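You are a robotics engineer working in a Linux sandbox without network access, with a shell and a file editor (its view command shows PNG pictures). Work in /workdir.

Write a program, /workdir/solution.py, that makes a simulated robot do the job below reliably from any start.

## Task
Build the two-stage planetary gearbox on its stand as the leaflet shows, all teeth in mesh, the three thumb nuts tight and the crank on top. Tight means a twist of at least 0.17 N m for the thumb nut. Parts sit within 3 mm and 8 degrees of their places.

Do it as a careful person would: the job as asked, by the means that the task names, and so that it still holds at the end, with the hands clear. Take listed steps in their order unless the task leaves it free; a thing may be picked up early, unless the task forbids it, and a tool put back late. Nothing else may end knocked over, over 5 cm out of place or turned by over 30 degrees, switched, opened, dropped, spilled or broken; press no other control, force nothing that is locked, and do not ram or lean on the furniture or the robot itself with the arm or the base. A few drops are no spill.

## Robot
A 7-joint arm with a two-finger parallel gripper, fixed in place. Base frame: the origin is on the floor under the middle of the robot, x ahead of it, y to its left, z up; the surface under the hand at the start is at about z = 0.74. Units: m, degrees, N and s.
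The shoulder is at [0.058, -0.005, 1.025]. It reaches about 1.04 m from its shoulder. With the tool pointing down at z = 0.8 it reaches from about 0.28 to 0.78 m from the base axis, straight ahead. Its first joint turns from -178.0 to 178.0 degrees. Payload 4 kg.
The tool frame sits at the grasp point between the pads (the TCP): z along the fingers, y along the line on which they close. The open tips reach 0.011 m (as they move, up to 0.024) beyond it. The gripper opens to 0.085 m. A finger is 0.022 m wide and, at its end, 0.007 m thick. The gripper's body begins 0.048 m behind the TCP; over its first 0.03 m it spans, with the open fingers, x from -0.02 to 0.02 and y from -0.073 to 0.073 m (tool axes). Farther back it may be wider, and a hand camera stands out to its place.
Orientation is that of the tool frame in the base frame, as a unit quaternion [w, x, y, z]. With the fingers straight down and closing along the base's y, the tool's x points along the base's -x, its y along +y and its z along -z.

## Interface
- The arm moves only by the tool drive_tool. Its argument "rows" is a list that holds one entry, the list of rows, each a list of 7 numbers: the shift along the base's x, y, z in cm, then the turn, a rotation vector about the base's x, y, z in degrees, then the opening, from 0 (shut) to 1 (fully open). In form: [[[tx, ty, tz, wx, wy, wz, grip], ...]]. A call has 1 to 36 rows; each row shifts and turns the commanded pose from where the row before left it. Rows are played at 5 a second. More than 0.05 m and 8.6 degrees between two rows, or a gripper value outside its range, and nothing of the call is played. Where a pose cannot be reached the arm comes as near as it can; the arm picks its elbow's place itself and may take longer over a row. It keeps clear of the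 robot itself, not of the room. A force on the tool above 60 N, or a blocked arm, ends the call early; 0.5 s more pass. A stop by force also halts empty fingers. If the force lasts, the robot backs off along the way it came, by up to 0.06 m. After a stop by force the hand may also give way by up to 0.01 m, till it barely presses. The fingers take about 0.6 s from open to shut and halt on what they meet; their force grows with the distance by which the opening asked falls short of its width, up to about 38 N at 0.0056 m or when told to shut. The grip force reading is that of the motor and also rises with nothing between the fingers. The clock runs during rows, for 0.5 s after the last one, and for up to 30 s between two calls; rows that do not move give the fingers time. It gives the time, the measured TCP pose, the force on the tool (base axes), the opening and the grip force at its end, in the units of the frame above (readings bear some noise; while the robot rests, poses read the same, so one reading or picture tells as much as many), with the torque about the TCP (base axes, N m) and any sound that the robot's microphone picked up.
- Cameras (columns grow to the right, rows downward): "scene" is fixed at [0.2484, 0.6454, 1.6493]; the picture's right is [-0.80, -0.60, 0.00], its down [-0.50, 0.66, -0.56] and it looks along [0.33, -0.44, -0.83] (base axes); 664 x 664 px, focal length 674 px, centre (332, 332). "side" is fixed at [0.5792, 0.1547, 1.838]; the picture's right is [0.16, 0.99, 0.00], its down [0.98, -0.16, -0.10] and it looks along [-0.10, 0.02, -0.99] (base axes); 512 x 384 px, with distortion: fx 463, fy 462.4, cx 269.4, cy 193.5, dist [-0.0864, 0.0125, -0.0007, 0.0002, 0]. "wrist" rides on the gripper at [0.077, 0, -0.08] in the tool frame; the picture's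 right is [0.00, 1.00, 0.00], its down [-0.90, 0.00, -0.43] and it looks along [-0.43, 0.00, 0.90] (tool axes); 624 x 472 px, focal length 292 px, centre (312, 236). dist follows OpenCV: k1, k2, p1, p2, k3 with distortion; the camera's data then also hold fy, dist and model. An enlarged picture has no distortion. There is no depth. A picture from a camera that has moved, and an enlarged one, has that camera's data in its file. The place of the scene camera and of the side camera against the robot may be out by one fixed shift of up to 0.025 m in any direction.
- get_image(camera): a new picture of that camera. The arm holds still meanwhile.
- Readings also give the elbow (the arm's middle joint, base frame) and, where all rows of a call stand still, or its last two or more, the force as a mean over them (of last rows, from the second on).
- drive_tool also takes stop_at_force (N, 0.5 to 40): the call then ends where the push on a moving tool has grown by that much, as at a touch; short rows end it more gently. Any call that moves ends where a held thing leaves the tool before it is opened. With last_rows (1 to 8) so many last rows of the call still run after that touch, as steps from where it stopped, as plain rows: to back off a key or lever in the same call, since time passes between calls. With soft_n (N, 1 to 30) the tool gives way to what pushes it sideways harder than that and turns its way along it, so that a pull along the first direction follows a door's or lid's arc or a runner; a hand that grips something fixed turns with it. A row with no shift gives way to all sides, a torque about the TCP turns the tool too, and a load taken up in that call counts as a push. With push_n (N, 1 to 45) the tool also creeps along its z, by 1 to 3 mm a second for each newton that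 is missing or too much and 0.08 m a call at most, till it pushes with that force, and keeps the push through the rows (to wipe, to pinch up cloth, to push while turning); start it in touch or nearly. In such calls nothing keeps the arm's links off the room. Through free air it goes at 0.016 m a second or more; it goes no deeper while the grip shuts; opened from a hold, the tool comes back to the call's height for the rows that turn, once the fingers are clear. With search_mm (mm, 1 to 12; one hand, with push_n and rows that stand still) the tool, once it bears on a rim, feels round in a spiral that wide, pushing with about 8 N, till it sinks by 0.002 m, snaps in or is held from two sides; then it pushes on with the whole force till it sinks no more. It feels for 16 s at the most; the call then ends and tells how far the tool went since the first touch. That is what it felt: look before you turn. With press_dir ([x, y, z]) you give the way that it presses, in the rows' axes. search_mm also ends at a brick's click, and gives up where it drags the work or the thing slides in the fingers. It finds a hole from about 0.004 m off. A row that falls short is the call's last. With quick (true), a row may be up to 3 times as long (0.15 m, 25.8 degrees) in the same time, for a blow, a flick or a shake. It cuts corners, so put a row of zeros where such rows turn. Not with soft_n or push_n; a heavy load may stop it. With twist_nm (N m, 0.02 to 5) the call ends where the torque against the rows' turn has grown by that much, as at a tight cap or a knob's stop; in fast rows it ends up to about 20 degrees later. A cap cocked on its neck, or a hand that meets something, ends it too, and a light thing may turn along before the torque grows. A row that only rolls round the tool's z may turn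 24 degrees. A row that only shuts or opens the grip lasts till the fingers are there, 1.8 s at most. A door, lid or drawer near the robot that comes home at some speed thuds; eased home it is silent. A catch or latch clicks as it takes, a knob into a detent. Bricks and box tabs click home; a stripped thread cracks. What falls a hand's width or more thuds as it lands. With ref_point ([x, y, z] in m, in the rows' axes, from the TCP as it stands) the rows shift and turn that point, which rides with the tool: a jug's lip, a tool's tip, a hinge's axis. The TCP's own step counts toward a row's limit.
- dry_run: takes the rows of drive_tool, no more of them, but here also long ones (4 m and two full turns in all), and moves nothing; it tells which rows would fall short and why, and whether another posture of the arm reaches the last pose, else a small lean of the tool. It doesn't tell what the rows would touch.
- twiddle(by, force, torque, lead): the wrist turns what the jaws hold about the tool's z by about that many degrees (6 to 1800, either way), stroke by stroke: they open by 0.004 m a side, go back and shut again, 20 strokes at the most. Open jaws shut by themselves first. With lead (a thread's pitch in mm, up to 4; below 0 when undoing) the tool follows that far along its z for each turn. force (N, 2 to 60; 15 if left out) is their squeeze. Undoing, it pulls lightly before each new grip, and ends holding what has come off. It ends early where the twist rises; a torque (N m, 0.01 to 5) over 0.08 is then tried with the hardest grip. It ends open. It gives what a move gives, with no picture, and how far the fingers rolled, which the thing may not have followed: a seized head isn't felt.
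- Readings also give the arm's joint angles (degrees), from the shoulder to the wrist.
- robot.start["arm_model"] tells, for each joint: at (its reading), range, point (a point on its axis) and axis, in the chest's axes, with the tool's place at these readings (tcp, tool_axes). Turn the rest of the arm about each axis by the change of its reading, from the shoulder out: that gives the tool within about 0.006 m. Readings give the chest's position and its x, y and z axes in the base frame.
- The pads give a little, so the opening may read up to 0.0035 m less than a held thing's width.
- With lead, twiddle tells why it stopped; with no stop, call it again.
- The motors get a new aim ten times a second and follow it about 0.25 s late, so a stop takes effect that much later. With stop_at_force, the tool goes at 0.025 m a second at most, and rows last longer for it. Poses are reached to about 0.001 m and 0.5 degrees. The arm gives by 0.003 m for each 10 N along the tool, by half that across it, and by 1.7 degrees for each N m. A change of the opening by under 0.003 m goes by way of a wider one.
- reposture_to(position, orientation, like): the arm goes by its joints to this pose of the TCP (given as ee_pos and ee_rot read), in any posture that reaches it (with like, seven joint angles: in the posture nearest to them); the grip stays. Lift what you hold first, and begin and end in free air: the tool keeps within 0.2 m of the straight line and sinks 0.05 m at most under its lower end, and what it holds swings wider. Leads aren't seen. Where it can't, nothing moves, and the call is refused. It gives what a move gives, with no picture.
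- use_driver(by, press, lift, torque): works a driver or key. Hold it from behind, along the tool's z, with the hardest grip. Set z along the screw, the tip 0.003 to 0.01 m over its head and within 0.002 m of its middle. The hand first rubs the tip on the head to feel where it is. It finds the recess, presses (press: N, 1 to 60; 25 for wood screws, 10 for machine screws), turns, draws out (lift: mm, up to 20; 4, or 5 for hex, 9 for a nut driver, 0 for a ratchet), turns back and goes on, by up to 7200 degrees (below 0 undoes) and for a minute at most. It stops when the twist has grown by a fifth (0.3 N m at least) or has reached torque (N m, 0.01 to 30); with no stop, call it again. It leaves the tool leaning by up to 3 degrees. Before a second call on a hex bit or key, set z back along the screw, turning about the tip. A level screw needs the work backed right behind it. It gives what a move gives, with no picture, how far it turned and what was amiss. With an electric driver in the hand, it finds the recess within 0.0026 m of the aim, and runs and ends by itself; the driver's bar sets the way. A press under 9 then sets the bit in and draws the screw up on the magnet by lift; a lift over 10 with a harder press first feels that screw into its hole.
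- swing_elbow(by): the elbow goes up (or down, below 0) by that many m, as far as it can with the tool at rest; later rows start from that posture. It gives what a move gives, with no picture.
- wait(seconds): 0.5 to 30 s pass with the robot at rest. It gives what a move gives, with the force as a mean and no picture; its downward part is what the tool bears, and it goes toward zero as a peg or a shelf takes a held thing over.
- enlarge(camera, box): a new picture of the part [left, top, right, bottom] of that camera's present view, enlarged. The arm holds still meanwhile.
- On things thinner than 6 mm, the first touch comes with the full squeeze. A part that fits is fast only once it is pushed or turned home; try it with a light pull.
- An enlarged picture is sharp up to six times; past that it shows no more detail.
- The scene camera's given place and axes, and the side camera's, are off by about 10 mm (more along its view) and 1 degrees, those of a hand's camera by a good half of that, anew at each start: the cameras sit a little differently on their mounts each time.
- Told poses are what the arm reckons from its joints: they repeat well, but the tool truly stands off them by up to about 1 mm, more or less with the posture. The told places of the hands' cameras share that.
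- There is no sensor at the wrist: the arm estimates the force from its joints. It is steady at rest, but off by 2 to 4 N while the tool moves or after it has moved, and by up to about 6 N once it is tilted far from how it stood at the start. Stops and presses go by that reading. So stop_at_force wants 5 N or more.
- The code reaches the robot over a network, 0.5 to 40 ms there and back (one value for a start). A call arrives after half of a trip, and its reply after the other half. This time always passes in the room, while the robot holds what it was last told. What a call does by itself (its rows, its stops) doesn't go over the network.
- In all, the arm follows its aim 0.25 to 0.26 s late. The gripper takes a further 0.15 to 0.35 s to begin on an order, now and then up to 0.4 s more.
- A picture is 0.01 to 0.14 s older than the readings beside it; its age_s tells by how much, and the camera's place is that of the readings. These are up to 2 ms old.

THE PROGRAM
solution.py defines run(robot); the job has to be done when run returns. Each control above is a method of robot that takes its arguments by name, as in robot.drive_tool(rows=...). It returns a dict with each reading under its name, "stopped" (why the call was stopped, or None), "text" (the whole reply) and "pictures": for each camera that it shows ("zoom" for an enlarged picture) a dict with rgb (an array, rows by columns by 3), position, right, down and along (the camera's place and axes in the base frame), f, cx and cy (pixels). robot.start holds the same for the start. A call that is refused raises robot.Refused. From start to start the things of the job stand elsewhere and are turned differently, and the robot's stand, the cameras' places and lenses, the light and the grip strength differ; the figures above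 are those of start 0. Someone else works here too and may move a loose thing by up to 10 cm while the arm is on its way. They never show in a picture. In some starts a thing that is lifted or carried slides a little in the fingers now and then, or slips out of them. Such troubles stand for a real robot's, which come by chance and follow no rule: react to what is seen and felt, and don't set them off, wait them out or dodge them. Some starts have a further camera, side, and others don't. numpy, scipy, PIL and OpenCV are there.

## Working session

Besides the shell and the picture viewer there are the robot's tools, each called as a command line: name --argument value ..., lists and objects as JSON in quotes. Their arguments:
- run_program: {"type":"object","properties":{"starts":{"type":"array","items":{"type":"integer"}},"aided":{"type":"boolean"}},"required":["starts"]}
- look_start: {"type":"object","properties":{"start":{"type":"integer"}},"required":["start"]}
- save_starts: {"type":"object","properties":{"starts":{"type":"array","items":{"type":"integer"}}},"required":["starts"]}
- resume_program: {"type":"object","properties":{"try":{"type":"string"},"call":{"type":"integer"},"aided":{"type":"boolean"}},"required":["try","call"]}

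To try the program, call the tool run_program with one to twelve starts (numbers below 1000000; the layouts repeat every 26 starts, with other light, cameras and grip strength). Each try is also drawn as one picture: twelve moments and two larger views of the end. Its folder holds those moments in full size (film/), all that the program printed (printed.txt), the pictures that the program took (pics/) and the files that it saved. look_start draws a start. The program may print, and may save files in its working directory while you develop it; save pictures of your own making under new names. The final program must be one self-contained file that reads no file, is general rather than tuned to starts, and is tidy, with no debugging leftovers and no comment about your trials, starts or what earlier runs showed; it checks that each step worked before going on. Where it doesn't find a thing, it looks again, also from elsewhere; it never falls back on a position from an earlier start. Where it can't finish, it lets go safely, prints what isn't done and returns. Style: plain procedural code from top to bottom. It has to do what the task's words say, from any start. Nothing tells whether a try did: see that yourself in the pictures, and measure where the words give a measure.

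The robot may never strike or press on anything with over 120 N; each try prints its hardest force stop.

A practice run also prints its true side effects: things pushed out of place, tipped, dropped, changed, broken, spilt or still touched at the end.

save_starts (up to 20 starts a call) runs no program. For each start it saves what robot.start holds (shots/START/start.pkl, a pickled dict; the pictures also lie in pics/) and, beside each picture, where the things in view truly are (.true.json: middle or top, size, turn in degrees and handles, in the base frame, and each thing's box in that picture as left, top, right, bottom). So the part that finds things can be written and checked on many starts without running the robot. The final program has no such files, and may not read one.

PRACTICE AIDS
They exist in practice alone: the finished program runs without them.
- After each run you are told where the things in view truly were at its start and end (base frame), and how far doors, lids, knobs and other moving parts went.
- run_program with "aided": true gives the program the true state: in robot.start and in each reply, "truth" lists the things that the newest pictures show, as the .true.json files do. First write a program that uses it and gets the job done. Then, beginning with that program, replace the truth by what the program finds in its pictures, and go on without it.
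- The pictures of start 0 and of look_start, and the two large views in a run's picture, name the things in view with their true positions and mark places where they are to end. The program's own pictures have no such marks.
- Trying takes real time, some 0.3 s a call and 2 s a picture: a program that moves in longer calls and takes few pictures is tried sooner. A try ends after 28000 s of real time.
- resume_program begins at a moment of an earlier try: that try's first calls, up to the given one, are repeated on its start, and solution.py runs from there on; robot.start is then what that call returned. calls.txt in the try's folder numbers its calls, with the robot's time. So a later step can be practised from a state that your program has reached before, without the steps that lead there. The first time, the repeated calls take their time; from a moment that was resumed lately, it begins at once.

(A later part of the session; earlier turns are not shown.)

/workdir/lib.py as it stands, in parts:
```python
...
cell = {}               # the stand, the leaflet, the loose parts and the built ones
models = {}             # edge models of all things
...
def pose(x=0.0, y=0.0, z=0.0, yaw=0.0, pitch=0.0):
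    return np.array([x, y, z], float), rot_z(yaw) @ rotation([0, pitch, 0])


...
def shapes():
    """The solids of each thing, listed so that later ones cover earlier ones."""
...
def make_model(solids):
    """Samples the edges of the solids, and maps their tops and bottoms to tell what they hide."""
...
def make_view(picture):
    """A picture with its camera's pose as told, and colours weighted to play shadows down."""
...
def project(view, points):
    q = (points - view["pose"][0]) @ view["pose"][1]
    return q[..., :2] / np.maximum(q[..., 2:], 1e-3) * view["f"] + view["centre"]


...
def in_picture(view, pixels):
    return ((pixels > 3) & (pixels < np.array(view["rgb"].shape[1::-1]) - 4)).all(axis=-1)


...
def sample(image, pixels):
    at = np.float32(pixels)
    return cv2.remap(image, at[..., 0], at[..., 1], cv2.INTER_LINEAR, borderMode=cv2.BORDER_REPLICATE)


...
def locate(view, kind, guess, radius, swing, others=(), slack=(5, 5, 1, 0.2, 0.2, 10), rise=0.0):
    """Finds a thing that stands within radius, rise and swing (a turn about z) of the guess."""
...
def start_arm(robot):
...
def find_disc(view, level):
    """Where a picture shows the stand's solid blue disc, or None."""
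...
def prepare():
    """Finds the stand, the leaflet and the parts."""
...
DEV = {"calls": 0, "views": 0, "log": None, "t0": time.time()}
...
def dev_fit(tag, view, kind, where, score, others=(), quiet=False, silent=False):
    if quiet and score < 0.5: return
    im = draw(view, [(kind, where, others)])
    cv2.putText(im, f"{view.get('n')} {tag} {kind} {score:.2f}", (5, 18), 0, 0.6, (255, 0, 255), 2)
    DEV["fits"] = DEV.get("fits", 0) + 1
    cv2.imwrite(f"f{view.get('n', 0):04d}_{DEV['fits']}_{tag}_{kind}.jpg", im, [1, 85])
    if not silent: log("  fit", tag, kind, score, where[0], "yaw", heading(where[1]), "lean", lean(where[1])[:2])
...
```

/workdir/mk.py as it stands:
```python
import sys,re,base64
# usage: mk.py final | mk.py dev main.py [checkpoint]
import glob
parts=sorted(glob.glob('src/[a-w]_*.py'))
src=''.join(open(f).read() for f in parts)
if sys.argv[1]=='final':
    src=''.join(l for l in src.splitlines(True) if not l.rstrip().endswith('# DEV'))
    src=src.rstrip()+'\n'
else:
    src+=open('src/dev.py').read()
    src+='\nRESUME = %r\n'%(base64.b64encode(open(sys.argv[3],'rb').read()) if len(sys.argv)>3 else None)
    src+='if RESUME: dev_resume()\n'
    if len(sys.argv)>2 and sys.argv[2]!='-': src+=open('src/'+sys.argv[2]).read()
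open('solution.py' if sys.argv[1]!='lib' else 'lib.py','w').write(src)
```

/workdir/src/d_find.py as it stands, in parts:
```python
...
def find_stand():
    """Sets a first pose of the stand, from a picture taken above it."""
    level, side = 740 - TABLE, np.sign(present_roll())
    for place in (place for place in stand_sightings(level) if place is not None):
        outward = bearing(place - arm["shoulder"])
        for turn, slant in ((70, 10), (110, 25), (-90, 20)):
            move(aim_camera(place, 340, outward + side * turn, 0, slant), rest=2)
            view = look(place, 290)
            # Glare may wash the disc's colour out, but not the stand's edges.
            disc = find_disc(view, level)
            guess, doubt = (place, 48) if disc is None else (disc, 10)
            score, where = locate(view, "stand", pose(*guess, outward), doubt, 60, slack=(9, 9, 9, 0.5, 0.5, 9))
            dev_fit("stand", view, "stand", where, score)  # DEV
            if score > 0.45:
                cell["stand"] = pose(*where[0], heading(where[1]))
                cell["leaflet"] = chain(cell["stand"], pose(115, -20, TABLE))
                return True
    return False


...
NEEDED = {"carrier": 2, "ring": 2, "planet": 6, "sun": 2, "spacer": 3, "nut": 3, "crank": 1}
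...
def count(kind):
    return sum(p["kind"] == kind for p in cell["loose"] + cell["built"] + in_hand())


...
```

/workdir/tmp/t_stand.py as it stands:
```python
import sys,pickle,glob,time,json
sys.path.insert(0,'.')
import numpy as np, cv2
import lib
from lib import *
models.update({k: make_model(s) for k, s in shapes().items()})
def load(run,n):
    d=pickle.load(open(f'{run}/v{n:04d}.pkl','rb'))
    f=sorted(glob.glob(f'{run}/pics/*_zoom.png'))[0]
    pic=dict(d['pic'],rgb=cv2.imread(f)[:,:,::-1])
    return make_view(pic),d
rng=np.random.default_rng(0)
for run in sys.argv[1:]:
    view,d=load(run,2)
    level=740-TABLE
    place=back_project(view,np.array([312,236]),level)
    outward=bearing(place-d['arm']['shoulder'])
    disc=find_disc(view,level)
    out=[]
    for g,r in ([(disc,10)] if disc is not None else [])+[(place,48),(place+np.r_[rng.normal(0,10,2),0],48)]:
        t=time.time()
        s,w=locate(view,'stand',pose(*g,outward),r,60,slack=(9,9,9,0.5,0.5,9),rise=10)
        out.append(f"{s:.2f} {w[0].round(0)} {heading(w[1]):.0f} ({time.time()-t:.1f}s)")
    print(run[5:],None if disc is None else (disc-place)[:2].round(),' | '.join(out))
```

```bash
cd /workdir; export OMP_NUM_THREADS=1 OPENBLAS_NUM_THREADS=1; python3 - <<'E'
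def sub(f,a,b):
    s=open(f).read(); assert s.count(a)==1,(f,a,s.count(a)); open(f,'w').write(s.replace(a,b))
sub('src/d_find.py','''            guess, doubt = (place, 48) if disc is None else (disc, 10)
            score, where = locate(view, "stand", pose(*guess, outward), doubt, 60, slack=(9, 9, 9, 0.5, 0.5, 9))
            dev_fit("stand", view, "stand", where, score)  # DEV
            if score > 0.45:
''','''            guess = pose(*(place if disc is None else disc), outward)
            score, where = locate(view, "stand", guess, 48, 60, slack=(9, 9, 9, 0.5, 0.5, 9), rise=15)
            dev_fit("stand", view, "stand", where, score)  # DEV
            if score > 0.55:
''')
sub('tmp/t_stand.py',"([(disc,10)] if disc is not None else [])+[(place,48),(place+np.r_[rng.normal(0,10,2),0],48)]","[(place if disc is None else disc,48)]")
sub('tmp/t_stand.py',"rise=10","rise=15")
sub('tmp/t_stand.py','''    print(run[5:],None if disc is None else (disc-place)[:2].round(),' | '.join(out))''','''    print(run[5:].replace('_start','/'),f'{s:.2f}',end='; ')''')
E
python3 mk.py lib; python3 tmp/t_stand.py runs/021_* runs/020_* runs/017_* runs/016_* 2>&1 | tail -5
cat > src/x_prep.py <<'E'

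def run(robot):
    models.update({kind: make_model(solids) for kind, solids in shapes().items()})
    cell.update(loose=[], built=[], blocked=[], missing=None)
    start_arm(robot)
    ok = prepare()
    print(ok, {k: count(k) - n for k, n in NEEDED.items() if count(k) != n})
E
grep -h "survey" runs/02*/log.txt | cut -c1-130 | head -8
```

```text
           ~~~~^^^^^^^
  File "/workdir/tmp/t_stand.py", line 8, in load
    d=pickle.load(open(f'{run}/v{n:04d}.pkl','rb'))
                  ~~~~^^^^^^^^^^^^^^^^^^^^^^^^^^^^
FileNotFoundError: [Errno 2] No such file or directory: 'runs/017_start87/v0002.pkl'
[36 69.8] survey {'carrier': 2, 'ring': 2, 'planet': 6, 'sun': 2, 'spacer': 3, 'nut': 3, 'crank': 1}
[36 69.8] CHECKPOINT survey real 175 cpu 28
[36 75.5] survey {'carrier': 2, 'ring': 2, 'planet': 6, 'sun': 2, 'spacer': 3, 'nut': 3, 'crank': 1}
[36 75.5] CHECKPOINT survey real 173 cpu 33
[44 89.8] survey {'carrier': 2, 'ring': 2, 'planet': 6, 'sun': 2, 'spacer': 3, 'nut': 3, 'crank': 1}
[44 89.8] CHECKPOINT survey real 210 cpu 41
[36 74.6] survey {'carrier': 2, 'ring': 2, 'planet': 6, 'sun': 2, 'spacer': 3, 'nut': 3, 'crank': 1}
[36 74.6] CHECKPOINT survey real 180 cpu 32
```

```bash
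cd /workdir; export OMP_NUM_THREADS=1 OPENBLAS_NUM_THREADS=1; python3 tmp/t_stand.py runs/021_* runs/020_* 2>&1 | tail -5; python3 mk.py dev x_prep.py
```

```text
021/130 0.88; 021/132 0.89; 021/141 0.90; 021/156 0.91; 021/157 0.87; 021/159 0.90; 021/160 0.89; 021/161 0.88; 021/162 0.91; 021/163 0.90; 021/164 0.89; 021/165 0.92; 020/130 0.89; 020/131 0.88; 020/132 0.89; 020/133 0.89; 020/134 0.91; 020/135 0.91; 020/136 0.90; 020/137 0.90; 020/138 0.87; 020/139 0.88; 020/140 0.88; 020/142 0.89; 
```

save_starts --starts '[182,183,184,185,186,187,188,189,190,191,192,193,194,208,209,210,211,212,213,214]'

```text
shots/182: start.pkl, pics/000_scene.true.json, pics/000_wrist.true.json, pics/000_side.true.json
shots/183: start.pkl, pics/000_scene.true.json, pics/000_wrist.true.json, pics/000_side.true.json
shots/184: start.pkl, pics/000_scene.true.json, pics/000_wrist.true.json, pics/000_side.true.json
shots/185: start.pkl, pics/000_scene.true.json, pics/000_wrist.true.json, pics/000_side.true.json
shots/186: start.pkl, pics/000_scene.true.json, pics/000_wrist.true.json, pics/000_side.true.json
shots/187: start.pkl, pics/000_scene.true.json, pics/000_wrist.true.json, pics/000_side.true.json
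shots/188: start.pkl, pics/000_scene.true.json, pics/000_wrist.true.json, pics/000_side.true.json
shots/189: start.pkl, pics/000_scene.true.json, pics/000_wrist.true.json, pics/000_side.true.json
shots/190: start.pkl, pics/000_scene.true.json, pics/000_wrist.true.json, pics/000_side.true.json
shots/191: start.pkl, pics/000_scene.true.json, pics/000_wrist.true.json, pics/000_side.true.json
shots/192: start.pkl, pics/000_scene.true.json, pics/000_wrist.true.json, pics/000_side.true.json
shots/193: start.pkl, pics/000_scene.true.json, pics/000_wrist.true.json, pics/000_side.true.json
shots/194: start.pkl, pics/000_scene.true.json, pics/000_wrist.true.json, pics/000_side.true.json
shots/208: start.pkl, pics/000_scene.true.json, pics/000_wrist.true.json, pics/000_side.true.json
shots/209: start.pkl, pics/000_scene.true.json, pics/000_wrist.true.json, pics/000_side.true.json
shots/210: start.pkl, pics/000_scene.true.json, pics/000_wrist.true.json, pics/000_side.true.json
shots/211: start.pkl, pics/000_scene.true.json, pics/000_wrist.true.json, pics/000_side.true.json
shots/212: start.pkl, pics/000_scene.true.json, pics/000_wrist.true.json, pics/000_side.true.json
shots/213: start.pkl, pics/000_scene.true.json, pics/000_wrist.true.json, pics/000_side.true.json
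shots/214: start.pkl, pics/000_scene.true.json, pics/000_wrist.true.json, pics/000_side.true.json
```

save_starts --starts '[215,216,217,218,219,220,234,235,236,237,238,239,240,241,242,243,244,245,246,260]'

```text
shots/215: start.pkl, pics/000_scene.true.json, pics/000_wrist.true.json, pics/000_side.true.json
shots/216: start.pkl, pics/000_scene.true.json, pics/000_wrist.true.json, pics/000_side.true.json
shots/217: start.pkl, pics/000_scene.true.json, pics/000_wrist.true.json, pics/000_side.true.json
shots/218: start.pkl, pics/000_scene.true.json, pics/000_wrist.true.json, pics/000_side.true.json
shots/219: start.pkl, pics/000_scene.true.json, pics/000_wrist.true.json, pics/000_side.true.json
shots/220: start.pkl, pics/000_scene.true.json, pics/000_wrist.true.json, pics/000_side.true.json
shots/234: start.pkl, pics/000_scene.true.json, pics/000_wrist.true.json, pics/000_side.true.json
shots/235: start.pkl, pics/000_scene.true.json, pics/000_wrist.true.json, pics/000_side.true.json
shots/236: start.pkl, pics/000_scene.true.json, pics/000_wrist.true.json, pics/000_side.true.json
shots/237: start.pkl, pics/000_scene.true.json, pics/000_wrist.true.json, pics/000_side.true.json
shots/238: start.pkl, pics/000_scene.true.json, pics/000_wrist.true.json, pics/000_side.true.json
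shots/239: start.pkl, pics/000_scene.true.json, pics/000_wrist.true.json, pics/000_side.true.json
shots/240: start.pkl, pics/000_scene.true.json, pics/000_wrist.true.json, pics/000_side.true.json
shots/241: start.pkl, pics/000_scene.true.json, pics/000_wrist.true.json, pics/000_side.true.json
shots/242: start.pkl, pics/000_scene.true.json, pics/000_wrist.true.json, pics/000_side.true.json
shots/243: start.pkl, pics/000_scene.true.json, pics/000_wrist.true.json, pics/000_side.true.json
shots/244: start.pkl, pics/000_scene.true.json, pics/000_wrist.true.json, pics/000_side.true.json
shots/245: start.pkl, pics/000_scene.true.json, pics/000_wrist.true.json, pics/000_side.true.json
shots/246: start.pkl, pics/000_scene.true.json, pics/000_wrist.true.json, pics/000_side.true.json
shots/260: start.pkl, pics/000_scene.true.json, pics/000_wrist.true.json, pics/000_side.true.json
```

save_starts --starts '[261,262,263,264,265,266,267,268,269,270,271,272,286,287,288,289,290,291,292,293]'

```text
shots/261: start.pkl, pics/000_scene.true.json, pics/000_wrist.true.json, pics/000_side.true.json
shots/262: start.pkl, pics/000_scene.true.json, pics/000_wrist.true.json, pics/000_side.true.json
shots/263: start.pkl, pics/000_scene.true.json, pics/000_wrist.true.json, pics/000_side.true.json
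shots/264: start.pkl, pics/000_scene.true.json, pics/000_wrist.true.json, pics/000_side.true.json
shots/265: start.pkl, pics/000_scene.true.json, pics/000_wrist.true.json, pics/000_side.true.json
shots/266: start.pkl, pics/000_scene.true.json, pics/000_wrist.true.json, pics/000_side.true.json
shots/267: start.pkl, pics/000_scene.true.json, pics/000_wrist.true.json, pics/000_side.true.json
shots/268: start.pkl, pics/000_scene.true.json, pics/000_wrist.true.json, pics/000_side.true.json
shots/269: start.pkl, pics/000_scene.true.json, pics/000_wrist.true.json, pics/000_side.true.json
shots/270: start.pkl, pics/000_scene.true.json, pics/000_wrist.true.json, pics/000_side.true.json
shots/271: start.pkl, pics/000_scene.true.json, pics/000_wrist.true.json, pics/000_side.true.json
shots/272: start.pkl, pics/000_scene.true.json, pics/000_wrist.true.json, pics/000_side.true.json
shots/286: start.pkl, pics/000_scene.true.json, pics/000_wrist.true.json, pics/000_side.true.json
shots/287: start.pkl, pics/000_scene.true.json, pics/000_wrist.true.json, pics/000_side.true.json
shots/288: start.pkl, pics/000_scene.true.json, pics/000_wrist.true.json, pics/000_side.true.json
shots/289: start.pkl, pics/000_scene.true.json, pics/000_wrist.true.json, pics/000_side.true.json
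shots/290: start.pkl, pics/000_scene.true.json, pics/000_wrist.true.json, pics/000_side.true.json
shots/291: start.pkl, pics/000_scene.true.json, pics/000_wrist.true.json, pics/000_side.true.json
shots/292: start.pkl, pics/000_scene.true.json, pics/000_wrist.true.json, pics/000_side.true.json
shots/293: start.pkl, pics/000_scene.true.json, pics/000_wrist.true.json, pics/000_side.true.json
```

save_starts --starts '[294,295,296,297,298,312,313,314,315,316,317,318,319,320,321,322,323,324,338,339]'

```text
shots/294: start.pkl, pics/000_scene.true.json, pics/000_wrist.true.json, pics/000_side.true.json
shots/295: start.pkl, pics/000_scene.true.json, pics/000_wrist.true.json, pics/000_side.true.json
shots/296: start.pkl, pics/000_scene.true.json, pics/000_wrist.true.json, pics/000_side.true.json
shots/297: start.pkl, pics/000_scene.true.json, pics/000_wrist.true.json, pics/000_side.true.json
shots/298: start.pkl, pics/000_scene.true.json, pics/000_wrist.true.json, pics/000_side.true.json
shots/312: start.pkl, pics/000_scene.true.json, pics/000_wrist.true.json, pics/000_side.true.json
shots/313: start.pkl, pics/000_scene.true.json, pics/000_wrist.true.json, pics/000_side.true.json
shots/314: start.pkl, pics/000_scene.true.json, pics/000_wrist.true.json, pics/000_side.true.json
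shots/315: start.pkl, pics/000_scene.true.json, pics/000_wrist.true.json, pics/000_side.true.json
shots/316: start.pkl, pics/000_scene.true.json, pics/000_wrist.true.json, pics/000_side.true.json
shots/317: start.pkl, pics/000_scene.true.json, pics/000_wrist.true.json, pics/000_side.true.json
shots/318: start.pkl, pics/000_scene.true.json, pics/000_wrist.true.json, pics/000_side.true.json
shots/319: start.pkl, pics/000_scene.true.json, pics/000_wrist.true.json, pics/000_side.true.json
shots/320: start.pkl, pics/000_scene.true.json, pics/000_wrist.true.json, pics/000_side.true.json
shots/321: start.pkl, pics/000_scene.true.json, pics/000_wrist.true.json, pics/000_side.true.json
shots/322: start.pkl, pics/000_scene.true.json, pics/000_wrist.true.json, pics/000_side.true.json
shots/323: start.pkl, pics/000_scene.true.json, pics/000_wrist.true.json, pics/000_side.true.json
shots/324: start.pkl, pics/000_scene.true.json, pics/000_wrist.true.json, pics/000_side.true.json
shots/338: start.pkl, pics/000_scene.true.json, pics/000_wrist.true.json, pics/000_side.true.json
shots/339: start.pkl, pics/000_scene.true.json, pics/000_wrist.true.json, pics/000_side.true.json
```

save_starts --starts '[340,341,342,343,344,345,346,347,348,349,350,364,365,366,367,368,369,370,371,372]'

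```text
shots/340: start.pkl, pics/000_scene.true.json, pics/000_wrist.true.json, pics/000_side.true.json
shots/341: start.pkl, pics/000_scene.true.json, pics/000_wrist.true.json, pics/000_side.true.json
shots/342: start.pkl, pics/000_scene.true.json, pics/000_wrist.true.json, pics/000_side.true.json
shots/343: start.pkl, pics/000_scene.true.json, pics/000_wrist.true.json, pics/000_side.true.json
shots/344: start.pkl, pics/000_scene.true.json, pics/000_wrist.true.json, pics/000_side.true.json
shots/345: start.pkl, pics/000_scene.true.json, pics/000_wrist.true.json, pics/000_side.true.json
shots/346: start.pkl, pics/000_scene.true.json, pics/000_wrist.true.json, pics/000_side.true.json
shots/347: start.pkl, pics/000_scene.true.json, pics/000_wrist.true.json, pics/000_side.true.json
shots/348: start.pkl, pics/000_scene.true.json, pics/000_wrist.true.json, pics/000_side.true.json
shots/349: start.pkl, pics/000_scene.true.json, pics/000_wrist.true.json, pics/000_side.true.json
shots/350: start.pkl, pics/000_scene.true.json, pics/000_wrist.true.json, pics/000_side.true.json
shots/364: start.pkl, pics/000_scene.true.json, pics/000_wrist.true.json, pics/000_side.true.json
shots/365: start.pkl, pics/000_scene.true.json, pics/000_wrist.true.json, pics/000_side.true.json
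shots/366: start.pkl, pics/000_scene.true.json, pics/000_wrist.true.json, pics/000_side.true.json
shots/367: start.pkl, pics/000_scene.true.json, pics/000_wrist.true.json, pics/000_side.true.json
shots/368: start.pkl, pics/000_scene.true.json, pics/000_wrist.true.json, pics/000_side.true.json
shots/369: start.pkl, pics/000_scene.true.json, pics/000_wrist.true.json, pics/000_side.true.json
shots/370: start.pkl, pics/000_scene.true.json, pics/000_wrist.true.json, pics/000_side.true.json
shots/371: start.pkl, pics/000_scene.true.json, pics/000_wrist.true.json, pics/000_side.true.json
shots/372: start.pkl, pics/000_scene.true.json, pics/000_wrist.true.json, pics/000_side.true.json
```

```bash
cd /workdir; export OMP_NUM_THREADS=1 OPENBLAS_NUM_THREADS=1; cat > tmp/t_light.py <<'E'
import sys,pickle,glob,os,json
sys.path.insert(0,'.')
import numpy as np, cv2
from lib import *
rows=[]
for d in glob.glob('shots/*'):
    n=int(d[6:])
    if n<182: continue
    s=pickle.load(open(d+'/start.pkl','rb'))
    pic=s['pictures']['wrist']; rgb=np.float32(pic['rgb']); v=make_view(pic)
    found=[find_disc(make_view(s['pictures'][k]),763) is not None for k in ('scene','wrist','side')]
    place=next(p for p in (find_disc(make_view(s['pictures'][k]),763) for k in ('scene','wrist','side')) if p is not None)
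    g=np.stack(np.meshgrid(np.arange(-150,150,4.),np.arange(-350,350,4.),[740.]),-1)[:,:,0]
    a=np.radians(45*round(np.degrees(np.arctan2(place[1],place[0]))/45)) if 0 else 0
    g[...,:2]+=place[:2]
    px=project(v,g); ok=in_picture(v,px)&(px[...,1]<280)
    t=sample(v['rgb'],px)[ok]; grey=np.median(t,axis=0)
    lum=t.mean(1)
    noise=np.median(np.abs(rgb-cv2.medianBlur(rgb,3)))+np.mean(np.abs(rgb-cv2.medianBlur(rgb,3))[:250])
    gr=cv2.GaussianBlur(rgb.mean(2),(0,0),0.6)[:280]; sharp=np.percentile(np.abs(cv2.Laplacian(gr,cv2.CV_32F)),99.5)/grey.mean()
    rows.append((n,grey.mean(),grey[0]/grey[2],grey[1]**2/grey[0]/grey[2],noise/grey.mean()*100,sharp,np.mean(lum>240),sum(found),np.percentile(lum,85)/grey.mean()))
R=np.array(rows); np.save('tmp/light.npy',R)
names='n bright warm green noise sharp blown found spread'.split()
for i in range(1,9):
    o=R[np.argsort(R[:,i])]
    print(names[i],'median %.2f'%np.median(R[:,i]),'low',[(int(r[0]),round(float(r[i]),2)) for r in o[:4]],'high',[(int(r[0]),round(float(r[i]),2)) for r in o[-4:]])
E
python3 tmp/t_light.py
```

```text
numpy/_core/fromnumeric.py:3860: RuntimeWarning: Mean of empty slice.
  return _methods._mean(a, axis=axis, dtype=dtype,
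numpy/_core/_methods.py:136: RuntimeWarning: invalid value encountered in divide
  ret = um.true_divide(
numpy/_core/_methods.py:144: RuntimeWarning: invalid value encountered in scalar divide
  ret = ret.dtype.type(ret / rcount)
Traceback (most recent call last):
  File "/workdir/tmp/t_light.py", line 21, in <module>
    rows.append((n,grey.mean(),grey[0]/grey[2],grey[1]**2/grey[0]/grey[2],noise/grey.mean()*100,sharp,np.mean(lum>240),sum(found),np.percentile(lum,85)/grey.mean()))
                                                                                                                                  ~~~~~~~~~~~~~^^^^^^^^
IndexError: index -1 is out of bounds for axis 0 with size 0
```

```bash
cd /workdir; export OMP_NUM_THREADS=1 OPENBLAS_NUM_THREADS=1; python3 - <<'E'
s=open('tmp/t_light.py').read()
a=s.index("    found=["); b=s.index("    g=np.stack")
s=s[:a]+'''    ps=[find_disc(make_view(s['pictures'][k]),763) for k in ('scene','wrist','side')]
    found=[p is not None for p in ps]
    T=json.load(open(d+'/pics/000_scene.true.json')); T=T if isinstance(T,list) else T.get('things',T)
    mid=np.mean([t['middle'] for t in T if 'ring' in str(t.get('name'))],axis=0)*1000
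    errs=[None if p is None else int(np.linalg.norm((p-mid)[:2])) for p in ps]
    if any(e and e>120 for e in errs) or not any(found): print(n,errs,[None if p is None else p[:2] for p in ps],mid.round())
    place=mid
'''+s[b:]
s=s.replace("    t=sample(","    if ok.sum()<100: print(n,'unseen'); continue\n    t=sample(")
open('tmp/t_light.py','w').write(s)
E
head -c 400 shots/182/pics/000_scene.true.json; echo; python3 tmp/t_light.py 2>&1 | tail -40
```

```text
{"time_s": 0.0, "things": [{"name": "planet gear", "centre": [0.752, 0.423, 0.75], "size": [0.034, 0.034, 0.02], "yaw": 27.0, "tilt": 0, "foot_top_z": [0.74, 0.76], "box": [322, 230, 340, 247]}, {"name": "planet gear", "centre": [0.648, 0.568, 0.75], "size": [0.034, 0.034, 0.02], "yaw": -42.0, "tilt": 0, "foot_top_z": [0.74, 0.76], "box": [233, 210, 251, 226]}, {"name": "planet gear", "centre": [0
Traceback (most recent call last):
  File "/workdir/tmp/t_light.py", line 14, in <module>
    mid=np.mean([t['middle'] for t in T if 'ring' in str(t.get('name'))],axis=0)*1000
                 ~^^^^^^^^^^
KeyError: 'middle'
```

```bash
cd /workdir; export OMP_NUM_THREADS=1 OPENBLAS_NUM_THREADS=1; sed -i "s/t\['middle'\]/t['centre']/" tmp/t_light.py; python3 tmp/t_light.py 2>&1 | tail -40
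```

```text
219 unseen
184 unseen
298 unseen
371 unseen
320 unseen
324 unseen
246 unseen
bright median 139.22 low [(350, 102.8), (293, 103.58), (342, 105.47), (295, 107.96)] high [(317, 175.18), (214, 176.48), (213, 184.49), (365, 184.6)]
warm median 1.02 low [(341, 0.85), (312, 0.86), (260, 0.86), (264, 0.87)] high [(296, 1.17), (234, 1.21), (344, 1.21), (292, 1.24)]
green median 0.99 low [(220, 0.89), (293, 0.89), (212, 0.89), (208, 0.9)] high [(287, 1.07), (243, 1.08), (261, 1.08), (236, 1.14)]
noise median 1.50 low [(186, 0.29), (211, 0.35), (189, 0.38), (317, 0.39)] high [(295, 2.24), (185, 2.3), (342, 2.64), (293, 2.75)]
sharp median 0.35 low [(296, 0.17), (243, 0.17), (192, 0.18), (186, 0.18)] high [(235, 0.61), (266, 0.62), (263, 0.66), (342, 0.69)]
blown median 0.00 low [(245, 0.0), (341, 0.0), (348, 0.0), (345, 0.0)] high [(317, 0.05), (187, 0.06), (214, 0.07), (194, 0.1)]
found median 3.00 low [(194, 2.0), (239, 2.0), (317, 2.0), (315, 2.0)] high [(312, 3.0), (240, 3.0), (241, 3.0), (191, 3.0)]
spread median 1.18 low [(267, 1.03), (291, 1.03), (313, 1.04), (193, 1.04)] high [(270, 1.31), (208, 1.34), (292, 1.35), (212, 1.36)]
```

```bash
cd /workdir; python3 mk.py dev - && python3 -c "import ast;ast.parse(open('solution.py').read())"; cp -r src tmp/src_022
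```

```text
(no output)
```

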